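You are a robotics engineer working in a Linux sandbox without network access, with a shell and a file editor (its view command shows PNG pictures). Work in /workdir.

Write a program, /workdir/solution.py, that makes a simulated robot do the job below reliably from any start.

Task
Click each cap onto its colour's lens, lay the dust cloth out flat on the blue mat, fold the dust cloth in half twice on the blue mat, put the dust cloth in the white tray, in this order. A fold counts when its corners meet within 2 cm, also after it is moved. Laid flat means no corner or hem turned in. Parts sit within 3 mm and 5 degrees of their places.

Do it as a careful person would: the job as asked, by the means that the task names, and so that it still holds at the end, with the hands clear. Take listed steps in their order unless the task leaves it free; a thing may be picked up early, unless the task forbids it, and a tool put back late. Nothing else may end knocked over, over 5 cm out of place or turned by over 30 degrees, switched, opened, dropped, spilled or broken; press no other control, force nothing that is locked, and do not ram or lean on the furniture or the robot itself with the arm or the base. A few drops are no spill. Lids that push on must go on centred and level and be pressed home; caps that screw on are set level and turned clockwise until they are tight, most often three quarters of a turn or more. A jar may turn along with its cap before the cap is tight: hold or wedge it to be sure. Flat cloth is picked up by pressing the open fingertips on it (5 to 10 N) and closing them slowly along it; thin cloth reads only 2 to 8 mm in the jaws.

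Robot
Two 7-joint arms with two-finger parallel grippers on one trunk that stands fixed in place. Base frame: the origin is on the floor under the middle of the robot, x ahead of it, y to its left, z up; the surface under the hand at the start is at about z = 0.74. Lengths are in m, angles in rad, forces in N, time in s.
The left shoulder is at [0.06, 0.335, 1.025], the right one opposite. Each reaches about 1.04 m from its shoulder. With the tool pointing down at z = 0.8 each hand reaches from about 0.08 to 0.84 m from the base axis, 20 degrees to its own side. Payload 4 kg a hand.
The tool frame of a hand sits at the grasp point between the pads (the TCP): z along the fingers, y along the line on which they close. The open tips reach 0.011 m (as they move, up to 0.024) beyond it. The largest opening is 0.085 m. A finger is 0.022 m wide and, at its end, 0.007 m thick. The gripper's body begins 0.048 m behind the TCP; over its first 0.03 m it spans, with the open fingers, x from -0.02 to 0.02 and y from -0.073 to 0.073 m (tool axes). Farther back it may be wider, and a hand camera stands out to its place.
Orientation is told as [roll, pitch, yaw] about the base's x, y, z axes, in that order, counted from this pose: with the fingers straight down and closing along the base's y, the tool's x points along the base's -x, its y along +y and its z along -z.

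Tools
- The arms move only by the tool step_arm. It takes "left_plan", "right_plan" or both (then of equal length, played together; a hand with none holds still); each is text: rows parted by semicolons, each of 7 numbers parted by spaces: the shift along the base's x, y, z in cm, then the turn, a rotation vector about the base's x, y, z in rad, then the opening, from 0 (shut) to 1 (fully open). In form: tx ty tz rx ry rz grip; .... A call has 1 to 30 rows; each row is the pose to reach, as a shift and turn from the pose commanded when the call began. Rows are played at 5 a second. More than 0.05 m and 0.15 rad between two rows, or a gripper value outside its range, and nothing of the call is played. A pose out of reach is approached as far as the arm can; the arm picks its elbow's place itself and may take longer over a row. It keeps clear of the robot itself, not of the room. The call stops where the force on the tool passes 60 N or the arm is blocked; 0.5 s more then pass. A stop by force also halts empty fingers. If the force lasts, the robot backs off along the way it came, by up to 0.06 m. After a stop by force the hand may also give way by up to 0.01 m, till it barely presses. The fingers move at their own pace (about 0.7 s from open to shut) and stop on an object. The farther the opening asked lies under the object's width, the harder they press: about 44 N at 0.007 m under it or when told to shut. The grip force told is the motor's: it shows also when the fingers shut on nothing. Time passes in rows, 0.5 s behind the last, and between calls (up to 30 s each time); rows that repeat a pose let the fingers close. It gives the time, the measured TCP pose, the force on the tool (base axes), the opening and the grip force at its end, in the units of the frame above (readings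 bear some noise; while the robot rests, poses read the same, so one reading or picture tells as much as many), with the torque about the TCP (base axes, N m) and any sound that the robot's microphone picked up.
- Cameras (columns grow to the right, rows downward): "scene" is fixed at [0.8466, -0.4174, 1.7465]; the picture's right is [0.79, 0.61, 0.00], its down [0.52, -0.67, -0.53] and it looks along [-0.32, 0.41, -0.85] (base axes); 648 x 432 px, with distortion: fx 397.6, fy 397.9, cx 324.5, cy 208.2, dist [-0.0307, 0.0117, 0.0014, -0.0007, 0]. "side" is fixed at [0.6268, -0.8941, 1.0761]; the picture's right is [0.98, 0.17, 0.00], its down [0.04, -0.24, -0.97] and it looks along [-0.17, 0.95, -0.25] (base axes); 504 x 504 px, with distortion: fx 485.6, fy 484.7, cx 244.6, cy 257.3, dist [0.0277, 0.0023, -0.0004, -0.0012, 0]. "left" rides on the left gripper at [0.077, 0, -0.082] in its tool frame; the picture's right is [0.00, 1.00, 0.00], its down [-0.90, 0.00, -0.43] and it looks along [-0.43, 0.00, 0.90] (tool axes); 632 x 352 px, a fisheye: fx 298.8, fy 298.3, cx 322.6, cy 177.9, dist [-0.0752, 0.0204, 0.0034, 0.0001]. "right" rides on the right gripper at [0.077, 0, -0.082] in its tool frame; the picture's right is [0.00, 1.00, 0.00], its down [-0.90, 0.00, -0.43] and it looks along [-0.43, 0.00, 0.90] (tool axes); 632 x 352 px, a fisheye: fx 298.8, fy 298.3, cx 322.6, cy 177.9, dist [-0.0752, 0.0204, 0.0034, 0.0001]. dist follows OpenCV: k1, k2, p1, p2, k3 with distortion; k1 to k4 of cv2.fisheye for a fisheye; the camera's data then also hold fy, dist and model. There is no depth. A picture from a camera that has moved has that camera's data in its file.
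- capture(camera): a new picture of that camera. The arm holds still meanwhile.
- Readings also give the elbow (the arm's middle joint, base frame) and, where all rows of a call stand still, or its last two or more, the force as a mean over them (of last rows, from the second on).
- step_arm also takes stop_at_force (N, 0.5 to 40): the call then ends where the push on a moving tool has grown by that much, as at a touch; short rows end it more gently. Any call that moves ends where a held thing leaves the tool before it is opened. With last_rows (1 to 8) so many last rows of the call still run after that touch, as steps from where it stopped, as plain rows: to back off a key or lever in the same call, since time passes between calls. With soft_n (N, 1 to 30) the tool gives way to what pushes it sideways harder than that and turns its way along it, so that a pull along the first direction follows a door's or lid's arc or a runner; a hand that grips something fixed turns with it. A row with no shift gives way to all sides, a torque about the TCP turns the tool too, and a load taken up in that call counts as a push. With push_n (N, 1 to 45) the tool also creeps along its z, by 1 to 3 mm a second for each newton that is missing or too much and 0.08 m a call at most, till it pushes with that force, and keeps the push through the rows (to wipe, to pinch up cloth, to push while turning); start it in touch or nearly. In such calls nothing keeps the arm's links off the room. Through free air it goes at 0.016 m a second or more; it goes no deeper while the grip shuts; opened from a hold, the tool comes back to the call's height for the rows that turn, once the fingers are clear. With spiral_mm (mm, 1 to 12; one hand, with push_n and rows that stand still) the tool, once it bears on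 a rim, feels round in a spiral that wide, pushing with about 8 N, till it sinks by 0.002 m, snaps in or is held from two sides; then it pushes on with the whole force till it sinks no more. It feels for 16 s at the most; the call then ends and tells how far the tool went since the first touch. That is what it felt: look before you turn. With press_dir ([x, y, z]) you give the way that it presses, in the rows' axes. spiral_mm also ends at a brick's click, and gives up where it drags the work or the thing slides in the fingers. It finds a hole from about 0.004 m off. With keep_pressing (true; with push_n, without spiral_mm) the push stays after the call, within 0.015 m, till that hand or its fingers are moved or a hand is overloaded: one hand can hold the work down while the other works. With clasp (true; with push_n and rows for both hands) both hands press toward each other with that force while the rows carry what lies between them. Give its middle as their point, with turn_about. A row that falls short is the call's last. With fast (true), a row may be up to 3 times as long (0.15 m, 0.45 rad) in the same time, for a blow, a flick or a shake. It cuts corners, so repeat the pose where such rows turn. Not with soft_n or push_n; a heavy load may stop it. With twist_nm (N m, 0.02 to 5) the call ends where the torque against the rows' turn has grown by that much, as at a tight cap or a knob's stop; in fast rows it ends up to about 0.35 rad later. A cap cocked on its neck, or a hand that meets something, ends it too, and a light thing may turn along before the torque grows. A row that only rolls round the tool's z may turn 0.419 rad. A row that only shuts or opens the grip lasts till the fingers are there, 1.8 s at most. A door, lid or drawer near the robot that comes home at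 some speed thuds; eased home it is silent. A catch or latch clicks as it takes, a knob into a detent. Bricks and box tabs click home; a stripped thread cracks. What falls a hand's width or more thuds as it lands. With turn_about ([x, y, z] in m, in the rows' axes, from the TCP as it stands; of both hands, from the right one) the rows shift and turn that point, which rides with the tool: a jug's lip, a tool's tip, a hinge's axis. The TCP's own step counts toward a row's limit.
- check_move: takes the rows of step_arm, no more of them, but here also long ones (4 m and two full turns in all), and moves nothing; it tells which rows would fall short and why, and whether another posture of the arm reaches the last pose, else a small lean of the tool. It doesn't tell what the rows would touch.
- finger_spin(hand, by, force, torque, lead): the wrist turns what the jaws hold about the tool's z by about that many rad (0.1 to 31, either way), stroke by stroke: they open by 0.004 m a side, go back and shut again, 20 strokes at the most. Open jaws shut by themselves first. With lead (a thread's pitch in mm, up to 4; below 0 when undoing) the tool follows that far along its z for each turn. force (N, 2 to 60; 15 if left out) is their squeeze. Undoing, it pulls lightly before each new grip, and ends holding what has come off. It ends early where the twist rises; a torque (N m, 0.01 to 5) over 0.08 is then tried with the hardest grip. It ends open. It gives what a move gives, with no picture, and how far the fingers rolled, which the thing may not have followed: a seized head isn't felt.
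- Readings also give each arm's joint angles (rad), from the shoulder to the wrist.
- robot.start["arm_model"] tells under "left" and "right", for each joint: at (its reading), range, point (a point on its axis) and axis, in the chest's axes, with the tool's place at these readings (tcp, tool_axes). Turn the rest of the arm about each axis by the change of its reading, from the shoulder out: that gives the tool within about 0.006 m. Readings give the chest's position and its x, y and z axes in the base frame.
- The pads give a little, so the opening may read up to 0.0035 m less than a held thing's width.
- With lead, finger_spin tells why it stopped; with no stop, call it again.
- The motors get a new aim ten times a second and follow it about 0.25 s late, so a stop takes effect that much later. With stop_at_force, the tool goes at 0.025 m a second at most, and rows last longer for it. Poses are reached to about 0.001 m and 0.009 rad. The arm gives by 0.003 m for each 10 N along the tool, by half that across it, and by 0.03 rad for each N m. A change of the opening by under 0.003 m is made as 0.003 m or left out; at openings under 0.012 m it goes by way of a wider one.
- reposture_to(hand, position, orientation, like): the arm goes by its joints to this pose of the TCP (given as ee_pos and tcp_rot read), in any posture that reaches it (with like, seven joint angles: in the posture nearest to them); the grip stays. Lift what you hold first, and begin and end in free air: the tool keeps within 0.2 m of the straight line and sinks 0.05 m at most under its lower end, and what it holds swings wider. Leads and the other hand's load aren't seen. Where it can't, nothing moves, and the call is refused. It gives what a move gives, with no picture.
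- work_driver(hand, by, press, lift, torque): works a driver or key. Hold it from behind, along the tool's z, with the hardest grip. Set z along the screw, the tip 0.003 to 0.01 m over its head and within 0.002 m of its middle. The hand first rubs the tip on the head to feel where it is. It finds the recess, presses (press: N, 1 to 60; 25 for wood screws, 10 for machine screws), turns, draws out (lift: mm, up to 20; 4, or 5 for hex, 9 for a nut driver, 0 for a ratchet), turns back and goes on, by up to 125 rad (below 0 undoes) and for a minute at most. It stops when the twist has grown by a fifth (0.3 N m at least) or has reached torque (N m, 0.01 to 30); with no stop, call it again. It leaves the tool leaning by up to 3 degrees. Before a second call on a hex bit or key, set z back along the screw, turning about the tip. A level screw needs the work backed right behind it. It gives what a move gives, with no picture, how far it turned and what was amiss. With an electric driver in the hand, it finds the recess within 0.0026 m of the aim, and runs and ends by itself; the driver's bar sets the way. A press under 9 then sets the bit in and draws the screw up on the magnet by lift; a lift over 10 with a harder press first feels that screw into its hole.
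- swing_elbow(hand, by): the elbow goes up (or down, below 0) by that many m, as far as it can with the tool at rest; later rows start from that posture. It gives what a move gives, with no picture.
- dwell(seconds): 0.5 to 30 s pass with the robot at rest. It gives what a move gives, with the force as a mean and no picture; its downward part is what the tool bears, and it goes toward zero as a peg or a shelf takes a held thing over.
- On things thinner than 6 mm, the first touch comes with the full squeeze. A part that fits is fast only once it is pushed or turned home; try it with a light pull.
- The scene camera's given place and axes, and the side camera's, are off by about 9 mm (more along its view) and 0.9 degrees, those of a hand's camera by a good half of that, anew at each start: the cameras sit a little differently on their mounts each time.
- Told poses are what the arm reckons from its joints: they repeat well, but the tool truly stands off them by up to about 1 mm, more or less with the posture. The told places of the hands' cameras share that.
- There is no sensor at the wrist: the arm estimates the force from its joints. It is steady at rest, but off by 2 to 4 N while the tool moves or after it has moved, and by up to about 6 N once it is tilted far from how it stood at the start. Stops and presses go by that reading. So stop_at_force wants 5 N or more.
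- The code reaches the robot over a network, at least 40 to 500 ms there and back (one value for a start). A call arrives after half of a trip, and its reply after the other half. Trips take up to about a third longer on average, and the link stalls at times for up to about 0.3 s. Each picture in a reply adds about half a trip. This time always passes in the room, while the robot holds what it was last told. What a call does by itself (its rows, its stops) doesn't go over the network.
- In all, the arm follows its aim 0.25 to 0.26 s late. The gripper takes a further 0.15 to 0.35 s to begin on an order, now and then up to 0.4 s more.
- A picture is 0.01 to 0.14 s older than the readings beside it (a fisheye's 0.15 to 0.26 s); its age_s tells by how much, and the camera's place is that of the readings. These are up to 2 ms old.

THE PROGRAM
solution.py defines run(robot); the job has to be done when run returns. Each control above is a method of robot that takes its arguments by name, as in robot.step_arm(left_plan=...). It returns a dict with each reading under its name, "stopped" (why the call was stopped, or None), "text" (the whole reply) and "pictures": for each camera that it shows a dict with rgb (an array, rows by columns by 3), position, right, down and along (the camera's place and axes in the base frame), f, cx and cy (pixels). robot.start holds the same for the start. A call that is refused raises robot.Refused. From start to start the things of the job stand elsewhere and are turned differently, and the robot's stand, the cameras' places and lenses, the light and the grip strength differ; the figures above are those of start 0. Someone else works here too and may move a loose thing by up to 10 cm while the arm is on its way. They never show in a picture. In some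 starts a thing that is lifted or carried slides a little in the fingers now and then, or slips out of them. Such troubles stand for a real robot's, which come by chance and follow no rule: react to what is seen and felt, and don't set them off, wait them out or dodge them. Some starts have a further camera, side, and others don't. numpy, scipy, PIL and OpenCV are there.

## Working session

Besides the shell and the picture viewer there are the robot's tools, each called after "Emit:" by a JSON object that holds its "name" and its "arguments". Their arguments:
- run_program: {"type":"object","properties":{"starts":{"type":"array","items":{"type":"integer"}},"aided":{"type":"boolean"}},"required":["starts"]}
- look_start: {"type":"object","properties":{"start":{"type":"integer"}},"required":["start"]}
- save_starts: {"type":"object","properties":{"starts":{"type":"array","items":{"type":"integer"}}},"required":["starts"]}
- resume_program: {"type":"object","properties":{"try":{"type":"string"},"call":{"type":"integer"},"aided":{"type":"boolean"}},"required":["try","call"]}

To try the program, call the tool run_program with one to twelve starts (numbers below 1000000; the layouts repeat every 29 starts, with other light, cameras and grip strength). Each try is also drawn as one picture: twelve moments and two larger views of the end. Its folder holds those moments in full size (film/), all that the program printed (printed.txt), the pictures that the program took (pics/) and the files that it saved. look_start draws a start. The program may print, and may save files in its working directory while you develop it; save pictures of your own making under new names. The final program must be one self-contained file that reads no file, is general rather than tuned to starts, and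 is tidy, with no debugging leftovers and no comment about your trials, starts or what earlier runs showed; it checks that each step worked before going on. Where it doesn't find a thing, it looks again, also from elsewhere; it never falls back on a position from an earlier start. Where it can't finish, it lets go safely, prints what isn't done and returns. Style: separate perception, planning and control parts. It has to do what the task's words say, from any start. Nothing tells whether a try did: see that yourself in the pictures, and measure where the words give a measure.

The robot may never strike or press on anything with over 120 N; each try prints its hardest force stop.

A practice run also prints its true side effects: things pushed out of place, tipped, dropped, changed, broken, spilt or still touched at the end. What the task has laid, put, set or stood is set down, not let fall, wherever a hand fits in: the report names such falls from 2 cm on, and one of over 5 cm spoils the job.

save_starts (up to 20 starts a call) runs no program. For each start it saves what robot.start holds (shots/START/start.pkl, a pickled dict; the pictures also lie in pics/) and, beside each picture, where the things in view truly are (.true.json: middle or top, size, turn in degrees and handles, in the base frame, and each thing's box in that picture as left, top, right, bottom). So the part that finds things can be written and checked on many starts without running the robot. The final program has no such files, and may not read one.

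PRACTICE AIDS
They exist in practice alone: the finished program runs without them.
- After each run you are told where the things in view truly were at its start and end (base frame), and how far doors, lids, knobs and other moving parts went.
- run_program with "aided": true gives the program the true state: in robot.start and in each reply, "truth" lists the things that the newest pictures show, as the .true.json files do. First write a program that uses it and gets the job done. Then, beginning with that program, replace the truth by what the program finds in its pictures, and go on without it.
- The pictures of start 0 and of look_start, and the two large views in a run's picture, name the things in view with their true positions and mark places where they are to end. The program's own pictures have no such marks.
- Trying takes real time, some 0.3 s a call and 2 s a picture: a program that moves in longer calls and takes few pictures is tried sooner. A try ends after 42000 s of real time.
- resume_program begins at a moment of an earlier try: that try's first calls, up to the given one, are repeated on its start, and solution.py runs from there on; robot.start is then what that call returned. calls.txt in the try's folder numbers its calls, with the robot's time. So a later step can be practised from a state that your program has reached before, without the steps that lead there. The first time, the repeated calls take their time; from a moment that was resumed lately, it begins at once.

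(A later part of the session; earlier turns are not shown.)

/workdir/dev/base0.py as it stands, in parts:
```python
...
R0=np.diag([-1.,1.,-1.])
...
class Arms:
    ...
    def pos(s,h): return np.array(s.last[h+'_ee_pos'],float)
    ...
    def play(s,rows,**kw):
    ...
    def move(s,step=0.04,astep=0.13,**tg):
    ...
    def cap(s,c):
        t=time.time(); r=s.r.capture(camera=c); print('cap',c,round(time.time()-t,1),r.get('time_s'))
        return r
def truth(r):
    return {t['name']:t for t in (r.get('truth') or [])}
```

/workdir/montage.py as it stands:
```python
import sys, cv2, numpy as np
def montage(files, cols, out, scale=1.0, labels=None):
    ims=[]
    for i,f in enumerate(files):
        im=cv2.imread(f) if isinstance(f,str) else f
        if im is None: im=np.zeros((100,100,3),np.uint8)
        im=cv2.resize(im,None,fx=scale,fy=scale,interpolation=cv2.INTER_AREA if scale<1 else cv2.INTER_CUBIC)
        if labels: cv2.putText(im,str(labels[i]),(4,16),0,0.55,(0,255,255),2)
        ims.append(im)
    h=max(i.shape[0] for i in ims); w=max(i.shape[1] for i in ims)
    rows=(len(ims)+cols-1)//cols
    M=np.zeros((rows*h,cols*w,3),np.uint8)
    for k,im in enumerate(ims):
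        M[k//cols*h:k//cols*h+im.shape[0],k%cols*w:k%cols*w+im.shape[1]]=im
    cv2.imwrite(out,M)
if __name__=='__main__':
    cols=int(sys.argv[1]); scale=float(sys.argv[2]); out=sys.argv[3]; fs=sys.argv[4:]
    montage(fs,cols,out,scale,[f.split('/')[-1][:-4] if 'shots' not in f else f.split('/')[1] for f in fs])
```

View /workdir/v/m1.png

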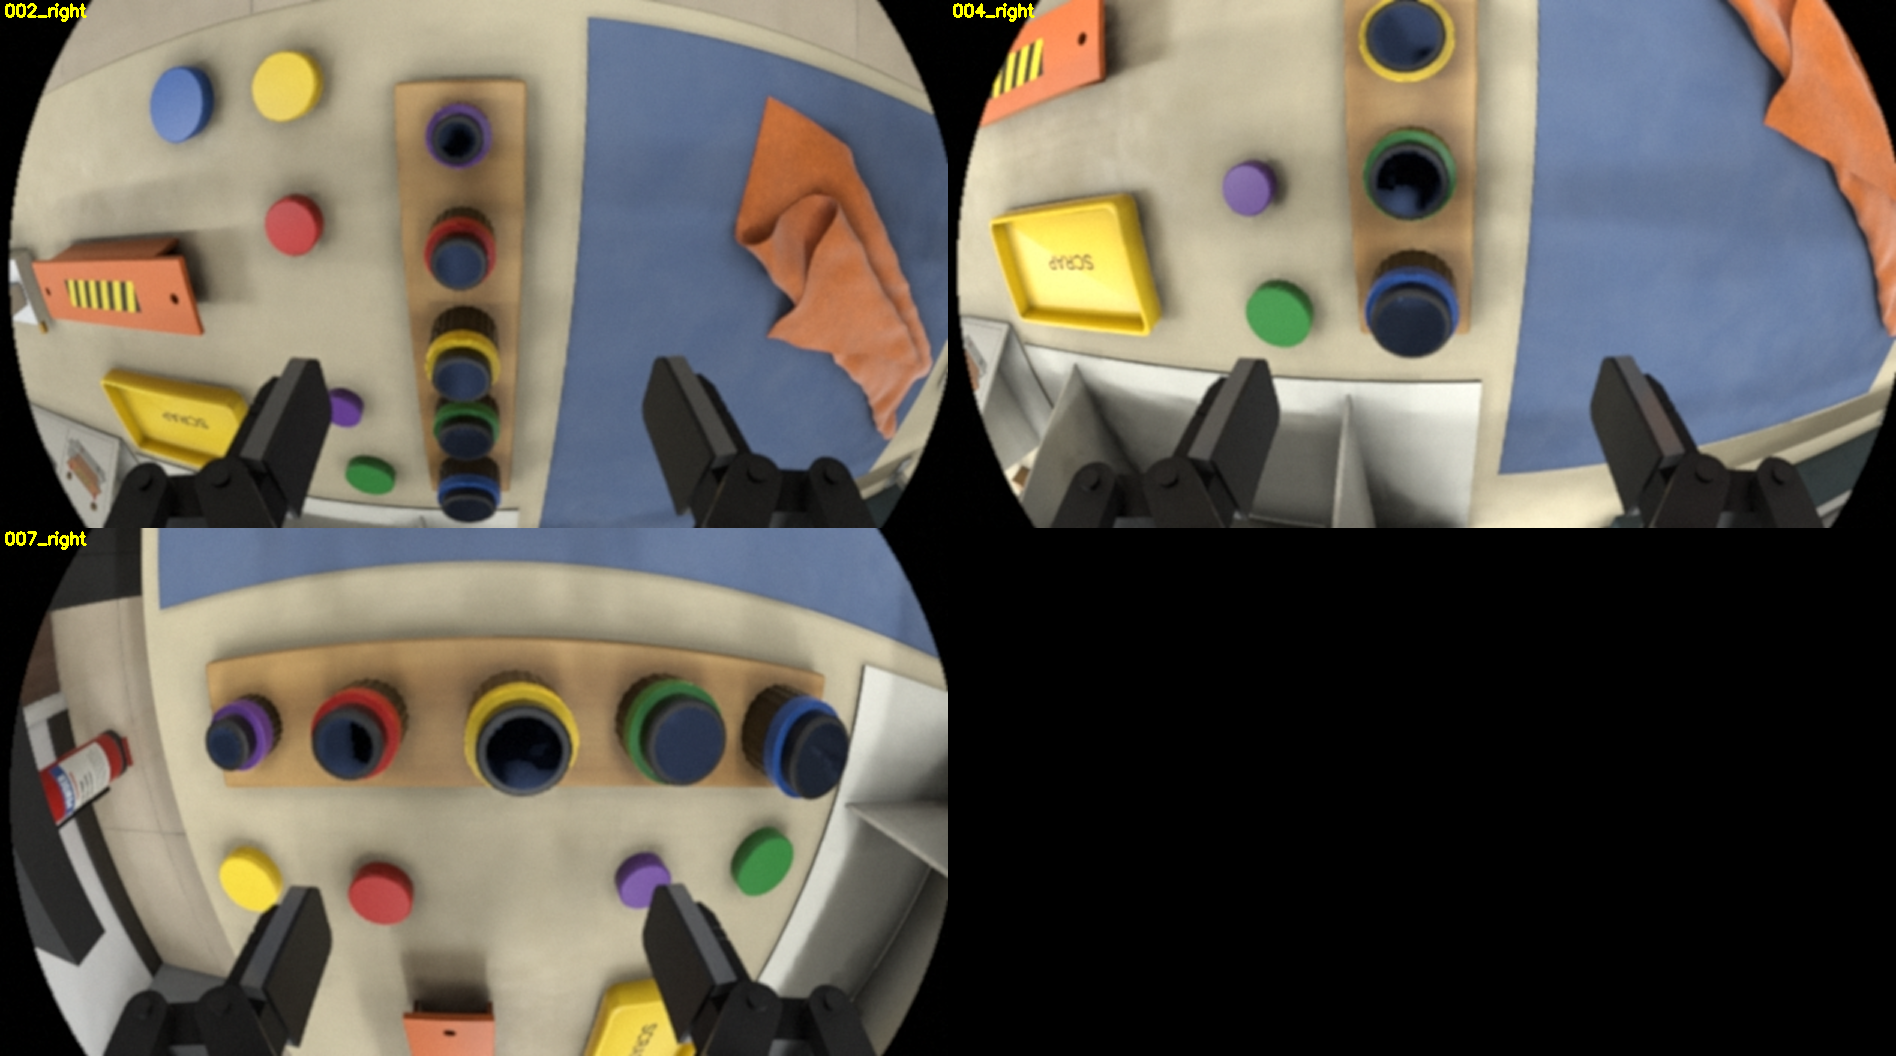

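```bash
cd /workdir; python3 montage.py 2 1.5 v/m1.png runs/003_start0/pics/01[1-9]*.png; python3 - <<'E'
import cv2
a=cv2.imread('shots/0/pics/000_side.png')[250:420,180:450]
cv2.imwrite('v/m2.png',cv2.resize(a,None,fx=5,fy=5,interpolation=cv2.INTER_CUBIC))
E
```

```text
(no output)
```

View /workdir/v/m1.png

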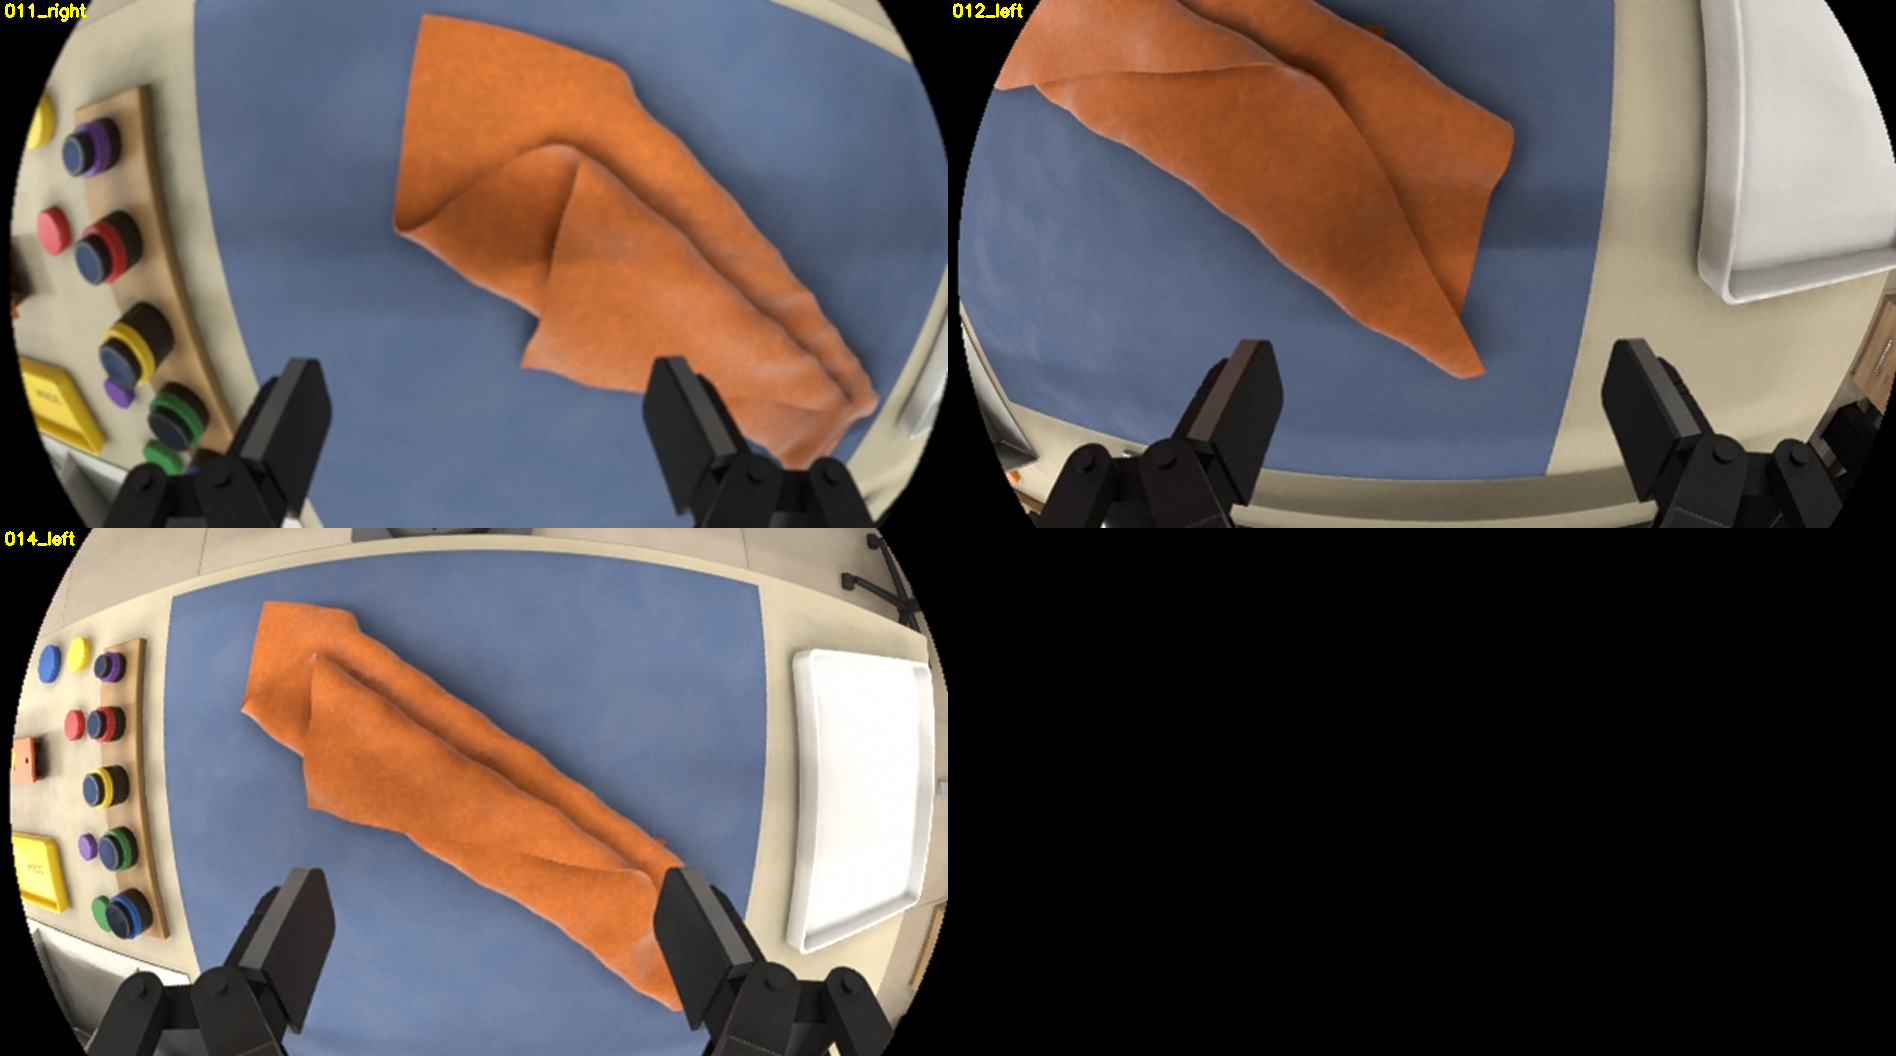

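View /workdir/v/m2.png

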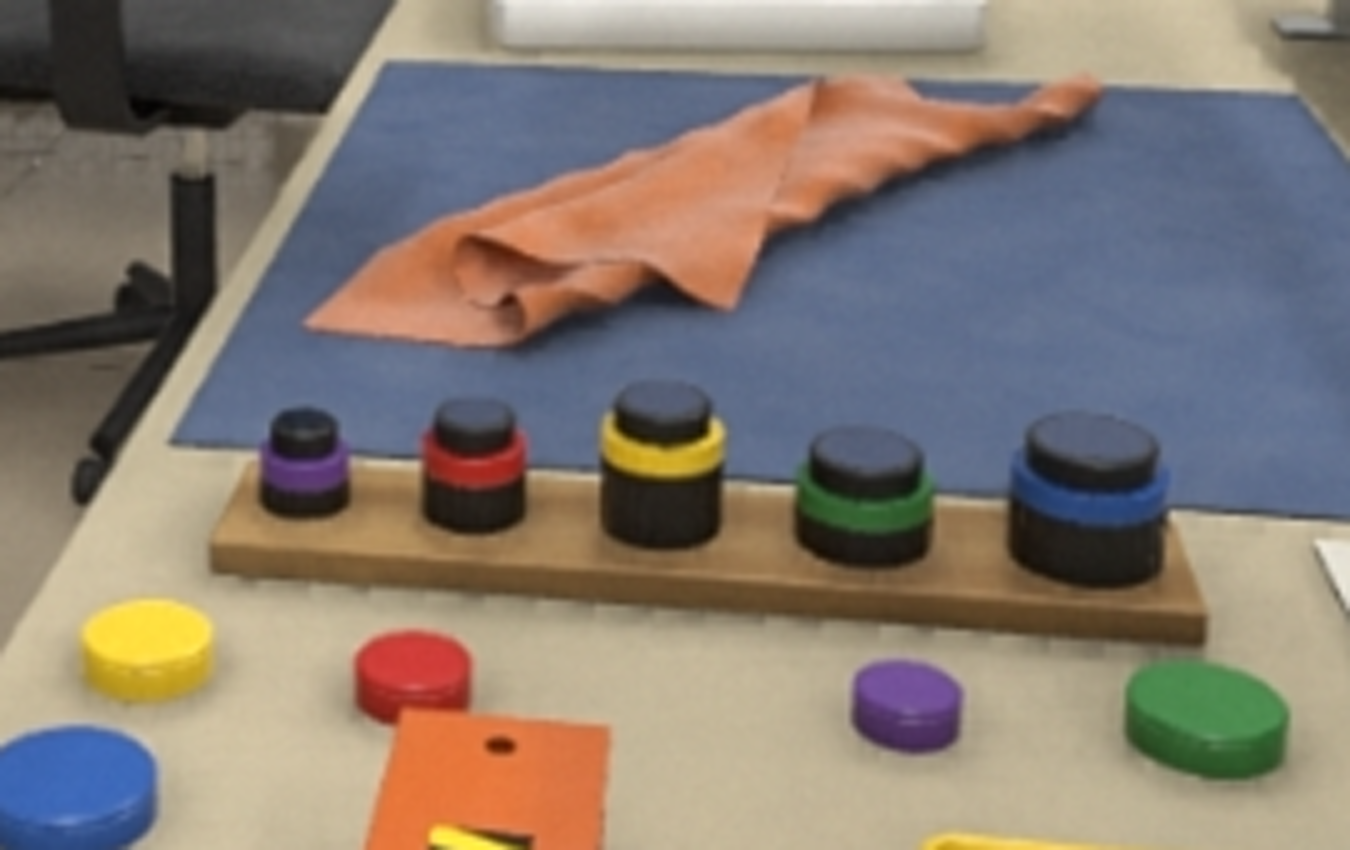

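```bash
cd /workdir; cat >> dev/base0.py <<'E'
def cloth(r):
    c=truth(r).get('dust cloth')
    return c and (c['own_corners'],c['lies_open'],c['top_z'])
def yawR(yaw,tilt=0,roll=0):
    # tilt>0: fingers point along the yaw direction (away from the camera side)
    return Rot.from_euler('z',yaw).as_matrix()@Rot.from_euler('y',-tilt).as_matrix()@Rot.from_euler('x',roll).as_matrix()@R0
def pinch(A,h,xy,R,g0,n=6,force=7,z0=0.742):
    z=R[:,2]
    tip=np.array([xy[0],xy[1],z0])
    A.move(**{h:(tip-z*0.023+[0,0,0.04],R,g0)})
    A.move(**{h:(tip-z*0.023+[0,0,0.004],R,g0)})
    p=A.pos(h)
    rows=[(p,R,g0)]*4+[(p,R,g0*(1-k/n)) for k in range(1,n+1)]+[(p,R,0)]*2
    r=A.play({h:rows},push_n=force)
    print(r['text'].split('time_s')[0], r[h+'_grip_force'])
    return r
E
cat dev/base0.py > solution.py; cat >> solution.py <<'E'
def run(robot):
    A=Arms(robot)
    c=np.array(cloth(robot.start)[0])
    A.move(right=([0.5,-0.1,0.9],yawR(0.9),0.4),left=([0.6,0.3,1.0],yawR(0),0.4))
    d=np.array([0.63,0.78])
    R=yawR(np.arctan2(d[1],d[0])-np.pi/2)
    pinch(A,'right',c[0,:2]+d*0.02,R,0.45)
    print(cloth(A.last))
    r=A.cap('right');print(cloth(r))
    A.move(right=(A.pos('right')+[0,0,0.04],R,0),step=0.02)
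    print(cloth(A.last))
    r=A.cap('right');print(cloth(r))
    A.cap('side')
    R=yawR(-0.6,0.3)
    d=np.array([-0.6,0.8])
    pinch(A,'left',c[1,:2]+d*0.015,R,0.45)
    r=A.cap('left');print(cloth(r))
    A.move(left=(A.pos('left')+[0,0,0.05],R,0),step=0.02)
    r=A.cap('left');print(cloth(r))
    A.cap('side')
E
```

```text
(no output)
```

Emit:
{"name": "run_program", "arguments": {"starts": [0], "aided": true}}

```text
start 0: the program ran to its end; ended at 33 s after 15 calls; force stops 0; side effects: lc cloth is still touched; picture: runs/004_start0/film.png
truly, at the start (base frame, m): purple lens cap middle [0.678, -0.304, 0.746], turned -99.0 degrees; red lens cap middle [0.549, -0.31, 0.746], turned -93.0 degrees; yellow lens cap middle [0.474, -0.306, 0.746], turned -72.0 degrees; green lens cap middle [0.754, -0.298, 0.746], turned -80.0 degrees; blue lens cap middle [0.472, -0.378, 0.746], turned 99.0 degrees; dust cloth middle [0.632, 0.123, 0.751], its own corners [[0.472, -0.053, 0.743], [0.631, -0.012, 0.743], [0.796, 0.29, 0.761], [0.654, 0.249, 0.743]], 39% lying open; blue mat top [0.675, 0.09, 0.742], turned -90.0 degrees; white tray top [0.618, 0.49, 0.744], turned -83.0 degrees; chamber cover middle [0.58, -0.47, 0.757], turned -90.0 degrees; scrap tray middle [0.72, -0.47, 0.751], turned -90.0 degrees
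truly, at the end (base frame, m): purple lens cap middle [0.678, -0.304, 0.746], turned -99.0 degrees; red lens cap middle [0.549, -0.31, 0.746], turned -93.0 degrees; yellow lens cap middle [0.474, -0.306, 0.746], turned -72.0 degrees; green lens cap middle [0.754, -0.298, 0.746], turned -80.0 degrees; blue lens cap middle [0.472, -0.378, 0.746], turned 99.0 degrees; dust cloth middle [0.621, 0.098, 0.755], its own corners [[0.486, -0.039, 0.777], [0.631, -0.012, 0.773], [0.777, 0.27, 0.763], [0.641, 0.225, 0.743]], 36% lying open; blue mat top [0.675, 0.09, 0.742], turned -90.0 degrees; white tray top [0.618, 0.49, 0.744], turned -83.0 degrees; chamber cover middle [0.58, -0.47, 0.757], turned -90.0 degrees
step 2.4 s t 2.8 None [] {'right': ([0.5004, -0.1006, 0.9007], [0.0, -0.002, 0.899], [0.2, -0.2, -0.3], 0.0341), 'left': ([0.6001, 0.2993, 1.0002], [0.002, 0.0, -0.002], [-1.1, -0.2, 0.4], 0.0335)}
step 3.2 s t 7.0 None [] {'right': ([0.4836, -0.0372, 0.8045], [0.002, 0.004, -0.675], [-0.3, -0.7, 0.1], 0.038)}
step 1.8 s t 8.0 None [] {'right': ([0.4854, -0.0377, 0.7687], [0.0, -0.005, -0.684], [-1.4, 0.5, 1.4], 0.038)}
step 12.5 s t 13.0 None [] {'right': ([0.487, -0.0354, 0.7673], [0.009, -0.002, -0.681], [1.3, -0.3, 6.5], 0.0021)}
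 44.4
([[0.489, -0.037, 0.743], [0.627, -0.021, 0.743], [0.788, 0.286, 0.762], [0.648, 0.242, 0.743]], 0.37, 0.774)
cap right 2.1 None
([[0.488, -0.037, 0.743], [0.627, -0.021, 0.743], [0.788, 0.286, 0.762], [0.648, 0.242, 0.743]], 0.37, 0.774)
step 5.6 s t 14.8 None [] {'right': ([0.4848, -0.0377, 0.8025], [-0.007, 0.003, -0.681], [-0.4, 0.7, -0.5], 0.0021)}
([[0.486, -0.039, 0.778], [0.621, -0.025, 0.743], [0.783, 0.28, 0.763], [0.645, 0.237, 0.743]], 0.37, 0.79)
cap right 1.6 None
([[0.486, -0.039, 0.778], [0.621, -0.025, 0.743], [0.783, 0.28, 0.763], [0.645, 0.237, 0.743]], 0.37, 0.789)
cap side 1.6 None
step 11.3 s t 19.0 None [] {'left': ([0.6169, 0.0057, 0.8044], [-0.001, -0.302, -0.6], [-1.0, -0.6, -0.3], 0.0387)}
step 4.6 s t 20.0 None [] {'left': ([0.6155, 0.0041, 0.7673], [-0.002, -0.297, -0.6], [0.0, -0.4, 0.2], 0.0387)}
step 52.9 s t 29.6 None [] {'left': ([0.6189, 0.0023, 0.7679], [-0.002, -0.304, -0.599], [-0.6, -1.5, 7.6], 0.0021)}
 43.7
cap left 2.5 None
([[0.486, -0.039, 0.778], [0.633, -0.018, 0.743], [0.777, 0.269, 0.764], [0.641, 0.225, 0.743]], 0.36, 0.789)
step 10.8 s t 32.1 None [] {'left': ([0.6174, 0.0016, 0.8109], [-0.002, -0.297, -0.599], [-0.7, -1.1, 0.5], 0.0021)}
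cap left 2.1 None
([[0.486, -0.039, 0.777], [0.631, -0.012, 0.773], [0.777, 0.27, 0.763], [0.641, 0.225, 0.743]], 0.36, 0.798)
cap side 2.2 None
```

```bash
cd /workdir; python3 montage.py 3 1 v/m1.png $(ls runs/004_start0/pics/*.png | grep -v 000_)
```

```text
(no output)
```

View /workdir/v/m1.png

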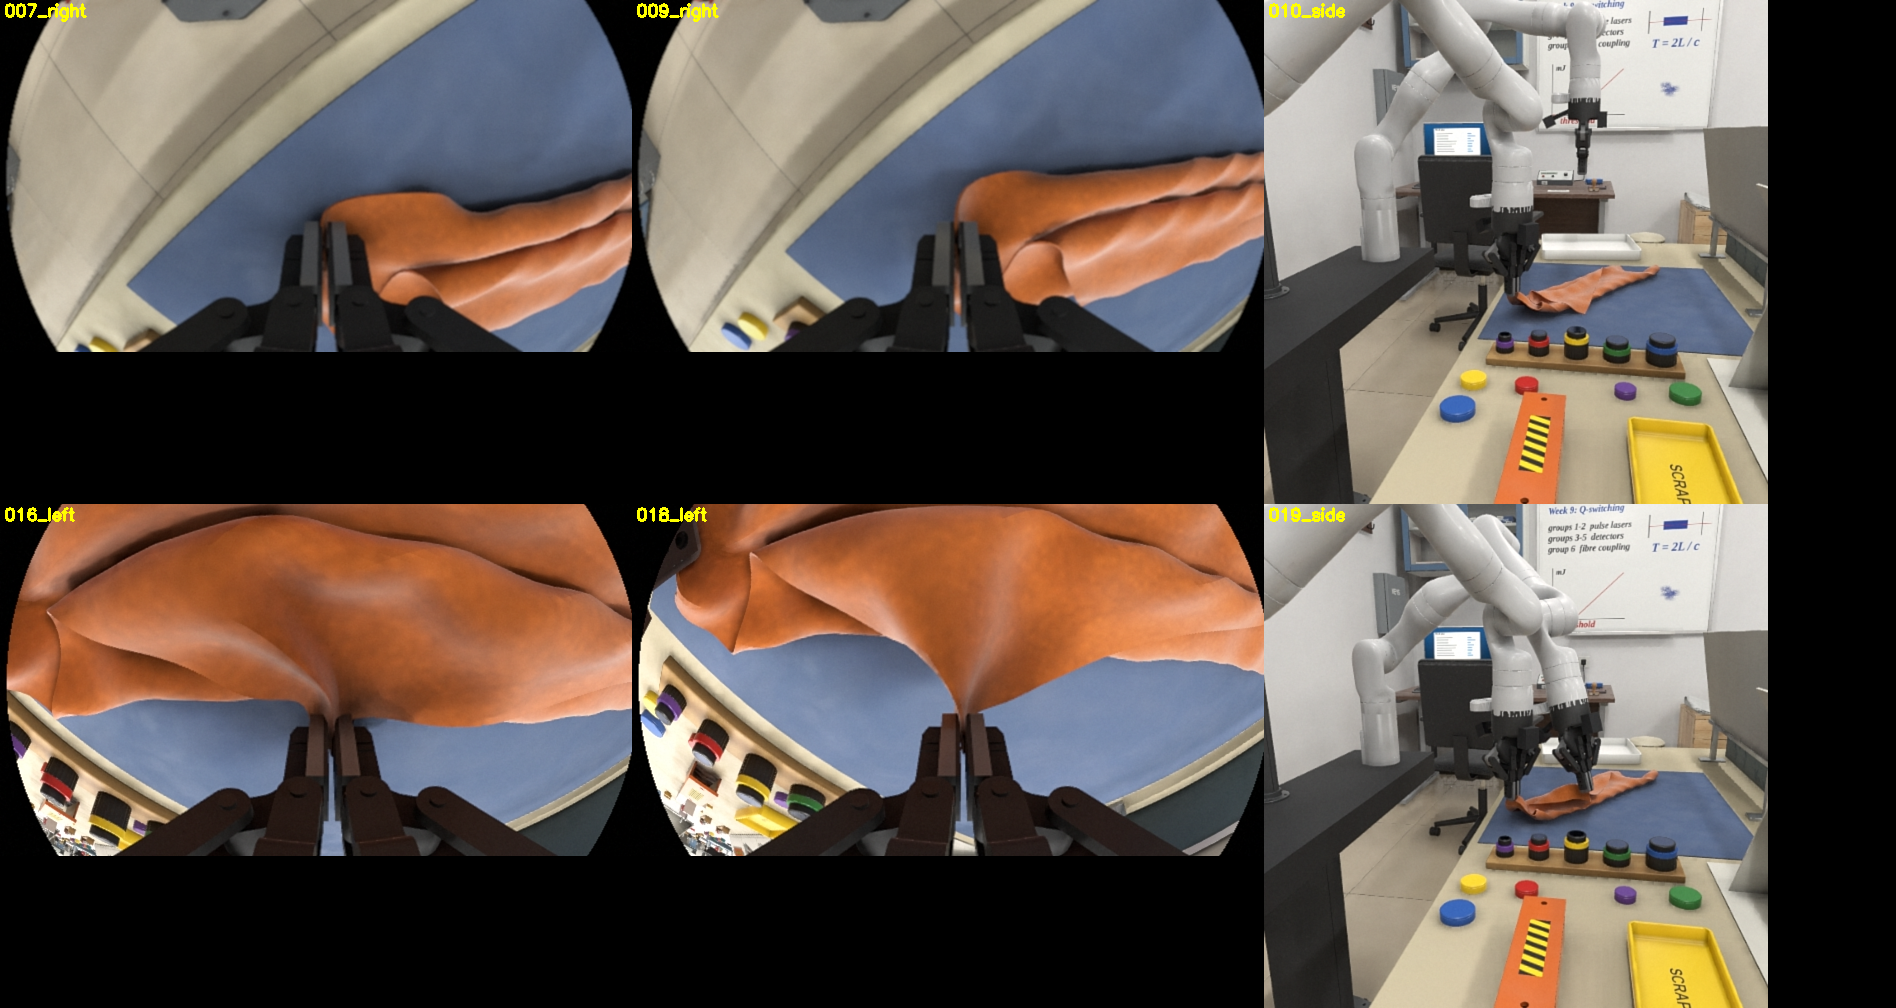

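```bash
cd /workdir; cat dev/base0.py > solution.py; cat >> solution.py <<'E'
def run(robot):
    A=Arms(robot); A.grip={'left':0,'right':0}
    A.move(right=([0.50,-0.04,0.95],yawR(-0.1),0),left=([0.62,0.14,0.95],yawR(0.1,0.1),0),step=0.03)
    print(cloth(A.last))
    A.move(right=([0.55,-0.02,1.13],yawR(0.3),0),left=([0.55,0.20,1.13],yawR(0.5),0),step=0.03)
    print(cloth(A.last))
    A.cap('side');A.cap('scene')
    for k in range(4):
        A.move(left=(A.pos('left')+[0,0.015,0],yawR(0.5),0))
        c=np.array(cloth(A.last)[0]); print(c, np.linalg.norm(c[0]-c[1]),np.linalg.norm(c[0]-c[3]),np.linalg.norm(c[1]-c[2]), A.last['right_force'])
    A.cap('side');A.cap('scene');A.cap('left');A.cap('right')
E
```

```text
(no output)
```

Emit:
{"name": "resume_program", "arguments": {"try": "004_start0", "call": 15, "aided": true}}

```text
start 0: the program ran to its end; ended at 44 s after 12 calls; force stops 0; side effects: lc cloth is still touched; picture: runs/005_start0/film.png
truly, at the start (base frame, m): purple lens cap middle [0.678, -0.304, 0.746], turned -99.0 degrees; red lens cap middle [0.549, -0.31, 0.746], turned -93.0 degrees; yellow lens cap middle [0.474, -0.306, 0.746], turned -72.0 degrees; green lens cap middle [0.754, -0.298, 0.746], turned -80.0 degrees; blue lens cap middle [0.472, -0.378, 0.746], turned 99.0 degrees; dust cloth middle [0.632, 0.123, 0.751], its own corners [[0.472, -0.053, 0.743], [0.631, -0.012, 0.743], [0.796, 0.29, 0.761], [0.654, 0.249, 0.743]], 39% lying open; blue mat top [0.675, 0.09, 0.742], turned -90.0 degrees; white tray top [0.618, 0.49, 0.744], turned -83.0 degrees; chamber cover middle [0.58, -0.47, 0.757], turned -90.0 degrees; scrap tray middle [0.72, -0.47, 0.751], turned -90.0 degrees
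truly, at the end (base frame, m): purple lens cap middle [0.678, -0.304, 0.746], turned -99.0 degrees; red lens cap middle [0.549, -0.31, 0.746], turned -93.0 degrees; yellow lens cap middle [0.474, -0.306, 0.746], turned -72.0 degrees; green lens cap middle [0.754, -0.298, 0.746], turned -80.0 degrees; blue lens cap middle [0.472, -0.378, 0.746], turned 99.0 degrees; dust cloth middle [0.541, 0.127, 0.948], its own corners [[0.55, -0.012, 1.105], [0.556, 0.254, 1.087], [0.536, 0.272, 0.766], [0.537, 0.013, 0.743]], 9% lying open; blue mat top [0.675, 0.09, 0.742], turned -90.0 degrees; white tray top [0.618, 0.49, 0.744], turned -83.0 degrees
step 13.2 s t 35.2 None [] {'right': ([0.5005, -0.0405, 0.9503], [-0.002, 0.004, -0.099], [-1.8, -0.5, -0.2], 0.0021), 'left': ([0.6192, 0.14, 0.9508], [0.005, -0.103, 0.099], [-0.9, -0.6, 1.3], 0.0021)}
([[0.503, -0.041, 0.926], [0.629, 0.138, 0.908], [0.768, 0.227, 0.766], [0.614, 0.2, 0.743]], 0.28, 0.942)
step 13.1 s t 37.4 None [] {'right': ([0.5493, -0.0196, 1.1291], [0.0, 0.0, 0.305], [0.8, 1.4, -0.4], 0.0021), 'left': ([0.5502, 0.1997, 1.1294], [0.0, 0.005, 0.501], [-0.8, 0.1, 0.2], 0.0021)}
([[0.552, -0.019, 1.105], [0.559, 0.196, 1.087], [0.501, 0.253, 0.768], [0.534, -0.019, 0.743]], 0.16, 1.124)
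cap side 2.1 None
cap scene 2.6 None
step 5.7 s t 39.3 None [] {'left': ([0.5503, 0.2151, 1.1294], [-0.002, -0.001, 0.497], [0.3, -1.9, -0.4], 0.0021)}
[[ 0.552 -0.018  1.105]
 [ 0.559  0.212  1.087]
 [ 0.525  0.269  0.767]
 [ 0.537 -0.016  0.743]] 0.23080944521401195 0.3623161602799411 0.32681034255359787 [0.1, 1.5, -0.1]
step 4.7 s t 40.3 None [] {'left': ([0.5501, 0.2296, 1.1293], [-0.002, -0.003, 0.505], [-0.8, -2.3, 0.4], 0.0021)}
[[ 0.552 -0.018  1.105]
 [ 0.558  0.227  1.087]
 [ 0.529  0.276  0.766]
 [ 0.536 -0.009  0.743]] 0.24573359558676544 0.36246517074058304 0.3260107360195366 [0.1, 2.2, -0.1]
step 5.8 s t 41.4 None [] {'left': ([0.5503, 0.2428, 1.1293], [0.0, 0.004, 0.503], [1.6, -5.5, 0.2], 0.0023)}
[[ 0.552 -0.016  1.105]
 [ 0.557  0.242  1.086]
 [ 0.562  0.25   0.763]
 [ 0.535  0.     0.743]] 0.25874698065871227 0.36275198138673204 0.32313774152828395 [-0.2, 5.1, -1.8]
step 4.5 s t 42.4 None [] {'left': ([0.5506, 0.2532, 1.13], [-0.009, 0.004, 0.501], [1.0, -12.4, 0.3], 0.0023)}
[[ 0.55  -0.012  1.105]
 [ 0.557  0.254  1.086]
 [ 0.534  0.276  0.767]
 [ 0.533  0.014  0.743]] 0.2667695634812937 0.36333042812294153 0.3205838423876039 [-2.6, 10.1, 0.3]
cap side 2.1 None
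cap scene 2.6 None
cap left 3.7 None
cap right 3.1 None
```

```bash
cd /workdir; cat > pv.sh <<'E'
#!/bin/bash
# montage of a run's own pictures: pv.sh run [cols] [scale] [pattern]
d=$(ls -d runs/$1* | tail -1)
python3 montage.py ${2:-3} ${3:-1} v/m1.png $(ls $d/pics/*.png | grep -v /000_ | grep -E "${4:-.}")
E
chmod +x pv.sh; ./pv.sh 005; ls runs/005*/pics
```

```text
020_side.json
020_side.png
024_side.json
024_side.png
025_scene.json
025_scene.png
030_side.json
030_side.png
031_scene.json
031_scene.png
032_left.json
032_left.png
033_right.json
033_right.png
```

View /workdir/v/m1.png

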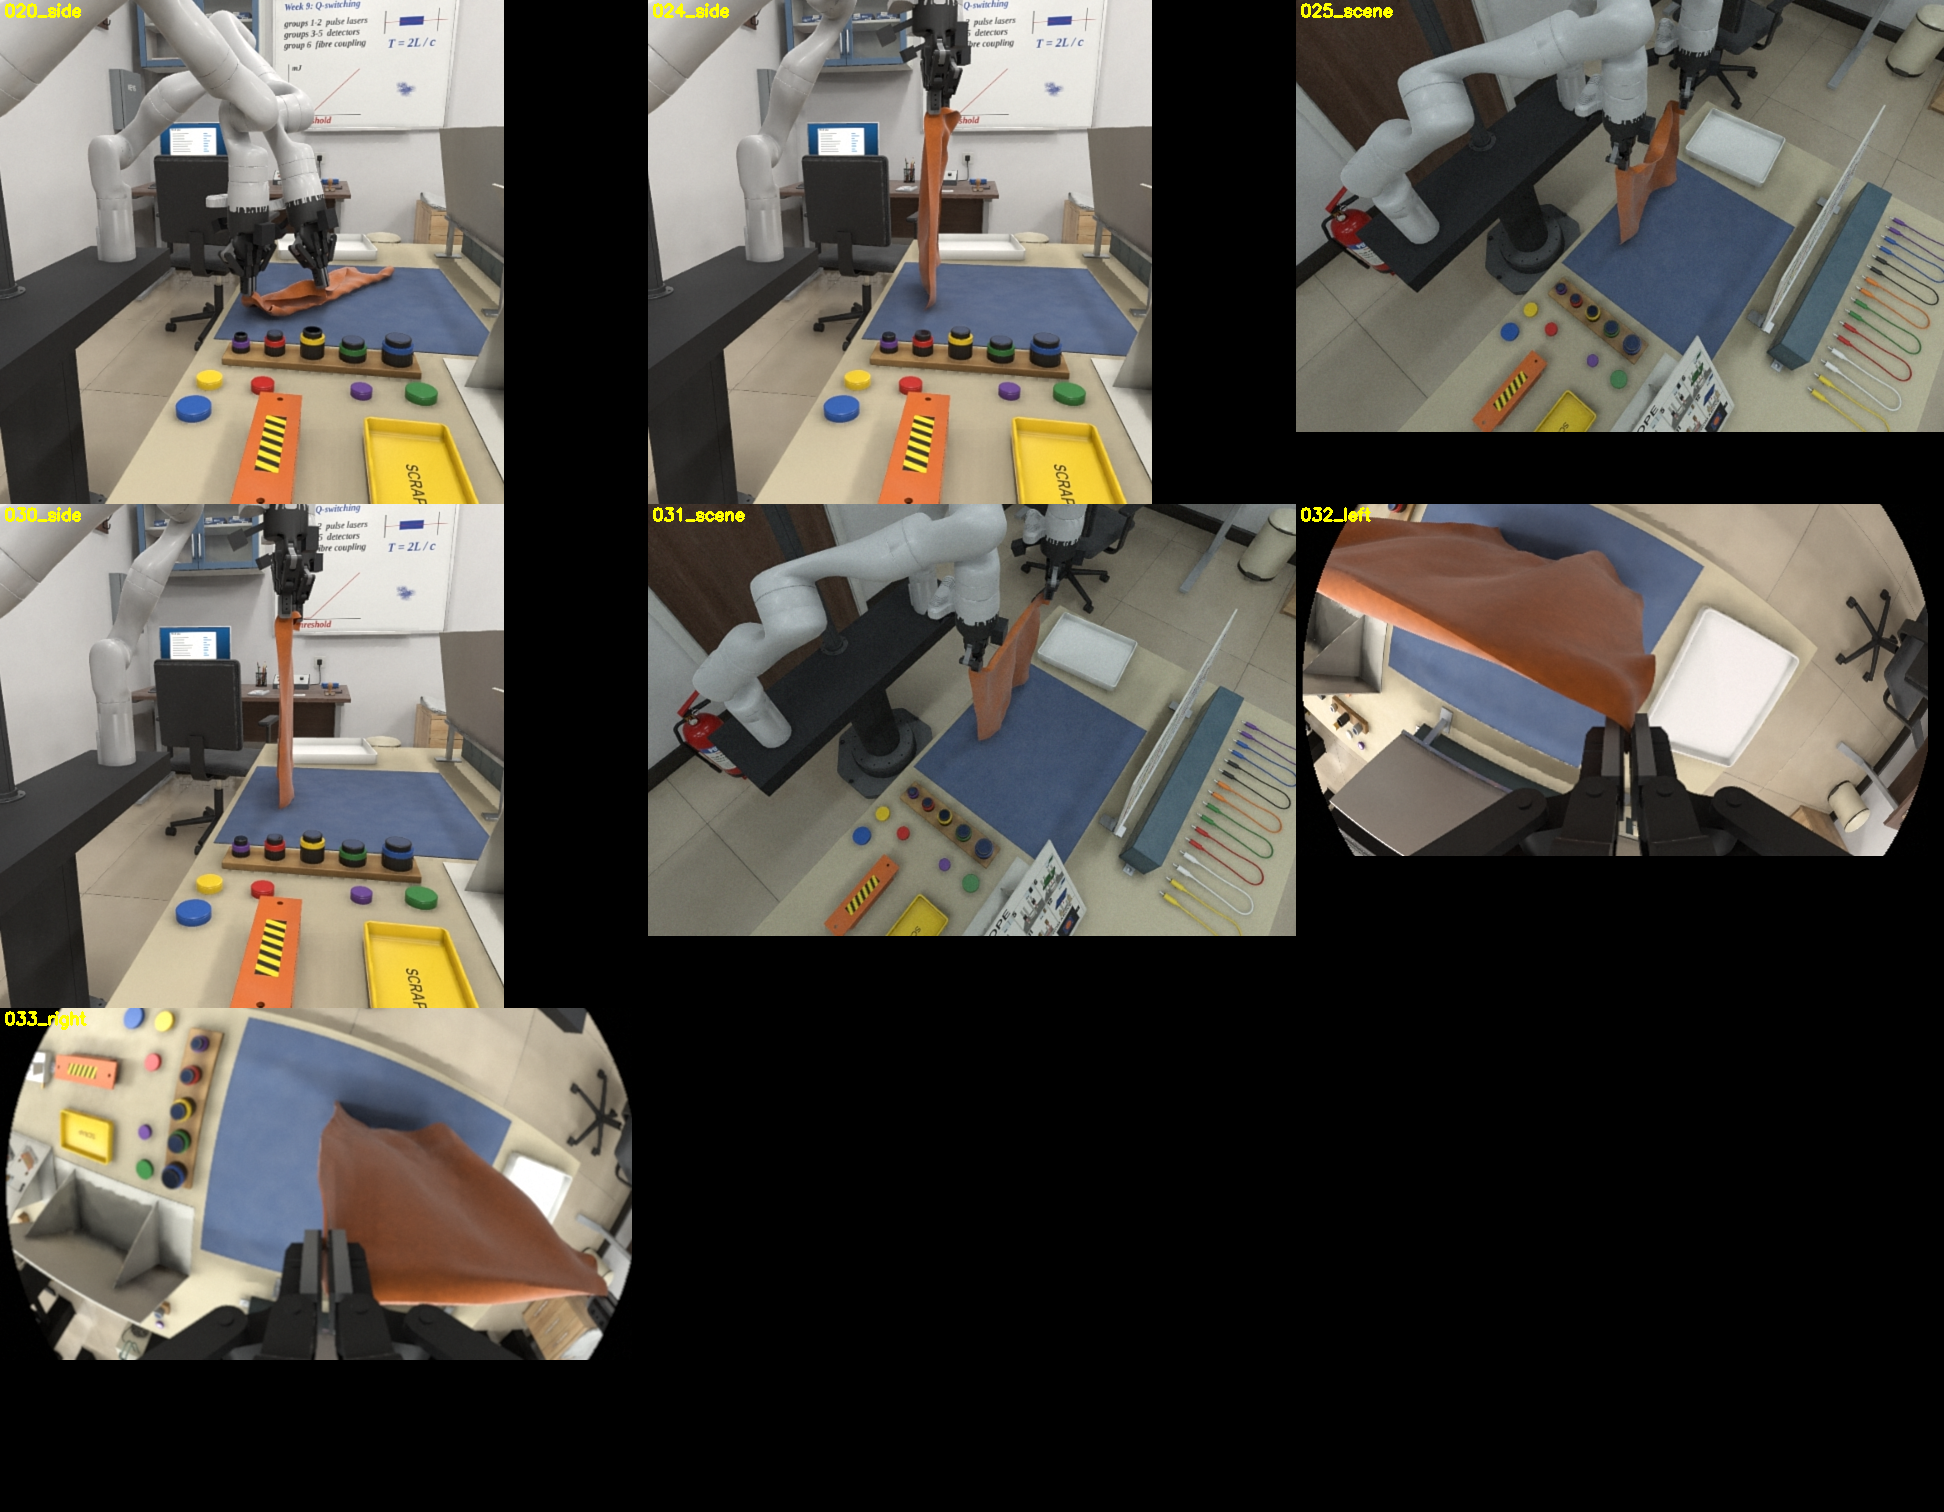

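```bash
cd /workdir; cat runs/005*/calls.txt | tail -13; cat >> dev/base0.py <<'E'
def path(A,ways,step=0.03,astep=0.1,**kw):
    # ways: list of {hand:(p,R,g)}
    cur={h:(A.pos(h),A.R(h),A.grip[h]) for h in ways[0]}
    rows={h:[] for h in cur}
    for w in ways:
        n=1
        for h,(p,R,g) in w.items():
            n=max(n,np.linalg.norm(np.array(p)-cur[h][0])/step,Rot.from_matrix(R@cur[h][1].T).magnitude()/astep)
        n=int(np.ceil(n))
        for h,(p,R,g) in w.items():
            p0,Ra,g0=cur[h]; rv=Rot.from_matrix(R@Ra.T).as_rotvec()
            rows[h]+=[(p0+(np.array(p)-p0)*k/n,Rot.from_rotvec(rv*k/n).as_matrix()@Ra,g) for k in range(1,n+1)]
            cur[h]=(np.array(p,float),R,g)
    return A.play(rows,**kw)
def sides(A):
    c=np.array(cloth(A.last)[0]); print(cloth(A.last),[round(float(np.linalg.norm(c[i]-c[j])),3) for i,j in ((0,1),(1,2),(2,3),(3,0),(0,2),(1,3))]); return c
E
cat dev/base0.py > solution.py; cat >> solution.py <<'E'
def run(robot):
    A=Arms(robot); A.grip={'left':0,'right':0}
    yc=0.03; w=0.124
    def both(x,z,t,g=0,w=w): return {'left':([x,yc+w,z],yawR(0.3,t),g),'right':([x,yc-w,z],yawR(0.3,t),g)}
    path(A,[both(0.56,1.15,0),both(0.85,1.15,0.6)])
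    sides(A); A.cap('side')
    path(A,[both(0.85,1.125,0.6),both(0.80,1.09,0.55),both(0.65,0.95,0.4)],step=0.025)
    sides(A); A.cap('side')
    path(A,[both(0.505,0.80,0.3),both(0.49,0.772,0.3)],step=0.025)
    sides(A); A.cap('side');A.cap('left');A.cap('right')
    path(A,[both(0.49,0.772,0.3,0.3)]*3+[both(0.48,0.85,0.3,0.3)],step=0.025)
    sides(A); A.cap('side');A.cap('left');A.cap('right')
    path(A,[both(0.6,1.0,0,1,0.15)])
    sides(A); A.cap('scene');A.cap('left');A.cap('right')
E
```

```text
15 32.8 s capture
16 35.2 s step_arm
17 37.4 s step_arm
18 37.7 s capture
19 38.1 s capture
20 39.3 s step_arm
21 40.3 s step_arm
22 41.4 s step_arm
23 42.4 s step_arm
24 42.7 s capture
25 43.1 s capture
26 43.5 s capture
27 43.9 s capture
```

Emit:
{"name": "resume_program", "arguments": {"try": "005_start0", "call": 21, "aided": true}}

```text
start 0: the program ran to its end; ended at 62 s after 16 calls; force stops 0; side effects: none; picture: runs/006_start0/film.png
truly, at the start (base frame, m): purple lens cap middle [0.678, -0.304, 0.746], turned -99.0 degrees; red lens cap middle [0.549, -0.31, 0.746], turned -93.0 degrees; yellow lens cap middle [0.474, -0.306, 0.746], turned -72.0 degrees; green lens cap middle [0.754, -0.298, 0.746], turned -80.0 degrees; blue lens cap middle [0.472, -0.378, 0.746], turned 99.0 degrees; dust cloth middle [0.632, 0.123, 0.751], its own corners [[0.472, -0.053, 0.743], [0.631, -0.012, 0.743], [0.796, 0.29, 0.761], [0.654, 0.249, 0.743]], 39% lying open; blue mat top [0.675, 0.09, 0.742], turned -90.0 degrees; white tray top [0.618, 0.49, 0.744], turned -83.0 degrees; chamber cover middle [0.58, -0.47, 0.757], turned -90.0 degrees; scrap tray middle [0.72, -0.47, 0.751], turned -90.0 degrees
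truly, at the end (base frame, m): purple lens cap middle [0.678, -0.304, 0.746], turned -99.0 degrees; red lens cap middle [0.549, -0.31, 0.746], turned -93.0 degrees; yellow lens cap middle [0.474, -0.306, 0.746], turned -72.0 degrees; green lens cap middle [0.754, -0.298, 0.746], turned -80.0 degrees; blue lens cap middle [0.472, -0.378, 0.746], turned 99.0 degrees; dust cloth middle [0.604, 0.028, 0.744], its own corners [[0.466, -0.128, 0.748], [0.499, 0.112, 0.744], [0.783, 0.189, 0.743], [0.8, -0.109, 0.743]], 90% lying open; blue mat top [0.675, 0.09, 0.742], turned -90.0 degrees; white tray top [0.618, 0.49, 0.744], turned -83.0 degrees; white tray middle [0.618, 0.49, 0.755], turned -83.0 degrees; chamber cover middle [0.58, -0.47, 0.757], turned -90.0 degrees; microscope leaflet middle [0.901, -0.39, 0.873], turned 90.0 degrees; scrap tray middle [0.72, -0.47, 0.751], turned -90.0 degrees
step 15.4 s t 43.5 None [] {'left': ([0.7425, 0.1537, 1.1486], [-0.003, -0.382, 0.303], [-1.4, -3.2, -0.1], 0.0021), 'right': ([0.7404, -0.0942, 1.1493], [-0.002, -0.372, 0.299], [0.1, 0.8, 0.4], 0.0021)}
([[0.752, -0.091, 1.128], [0.765, 0.154, 1.111], [0.736, 0.183, 0.774], [0.761, -0.094, 0.768]], 0.1, 1.145) [0.246, 0.339, 0.278, 0.36, 0.448, 0.423]
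cap side 2.5 None
step 21.9 s t 48.4 None [] {'left': ([0.7727, 0.1545, 1.14], [0.0, -0.455, 0.298], [0.1, -4.4, -0.8], 0.0023), 'right': ([0.7829, -0.0924, 1.1398], [0.0, -0.466, 0.281], [1.2, 2.2, 0.4], 0.0021)}
([[0.796, -0.088, 1.119], [0.797, 0.156, 1.104], [0.78, 0.181, 0.765], [0.804, -0.099, 0.762]], 0.1, 1.138) [0.244, 0.34, 0.281, 0.357, 0.445, 0.427]
cap side 1.7 None
step 22.5 s t 53.9 None [] {'left': ([0.4909, 0.1541, 0.7744], [-0.007, -0.303, 0.305], [0.6, -3.7, 3.2], 0.0023), 'right': ([0.4905, -0.0954, 0.7721], [0.003, -0.3, 0.319], [-0.4, 3.0, -0.3], 0.0021)}
([[0.501, -0.093, 0.75], [0.514, 0.148, 0.745], [0.785, 0.187, 0.743], [0.8, -0.109, 0.743]], 0.8, 0.766) [0.241, 0.274, 0.296, 0.3, 0.399, 0.385]
cap side 2.5 None
cap left 3.3 None
cap right 2.7 None
step 9.3 s t 57.3 None [] {'left': ([0.4789, 0.1548, 0.849], [0.002, -0.3, 0.295], [-0.5, -1.0, -0.8], 0.0252), 'right': ([0.4805, -0.095, 0.8505], [-0.003, -0.302, 0.297], [-0.1, -0.4, -0.7], 0.026)}
([[0.466, -0.128, 0.748], [0.499, 0.112, 0.744], [0.783, 0.189, 0.743], [0.8, -0.109, 0.743]], 0.9, 0.773) [0.242, 0.294, 0.298, 0.335, 0.448, 0.373]
cap side 1.2 None
cap left 1.2 None
cap right 1.2 None
step 2.3 s t 60.9 None [] {'left': ([0.5999, 0.1805, 0.9994], [0.002, 0.0, 0.297], [-0.9, -1.0, 0.6], 0.0853), 'right': ([0.6005, -0.1194, 1.0001], [0.005, 0.005, 0.302], [-0.6, 0.2, -0.2], 0.0853)}
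([[0.466, -0.128, 0.748], [0.499, 0.112, 0.744], [0.783, 0.189, 0.743], [0.8, -0.109, 0.743]], 0.9, 0.773) [0.242, 0.294, 0.298, 0.335, 0.448, 0.373]
cap scene 1.1 None
cap left 1.2 None
cap right 1.0 None
```

```bash
cd /workdir; ./pv.sh 006 3 1 '03[3-9]|04'; cat runs/006*/calls.txt | tail -17
```

```text
21 40.3 s step_arm
22 43.5 s step_arm
23 43.8 s capture
24 48.4 s step_arm
25 48.6 s capture
26 53.9 s step_arm
27 54.1 s capture
28 54.5 s capture
29 54.9 s capture
30 57.3 s step_arm
31 57.5 s capture
32 58.0 s capture
33 58.4 s capture
34 60.9 s step_arm
35 61.1 s capture
36 61.5 s capture
37 61.9 s capture
```

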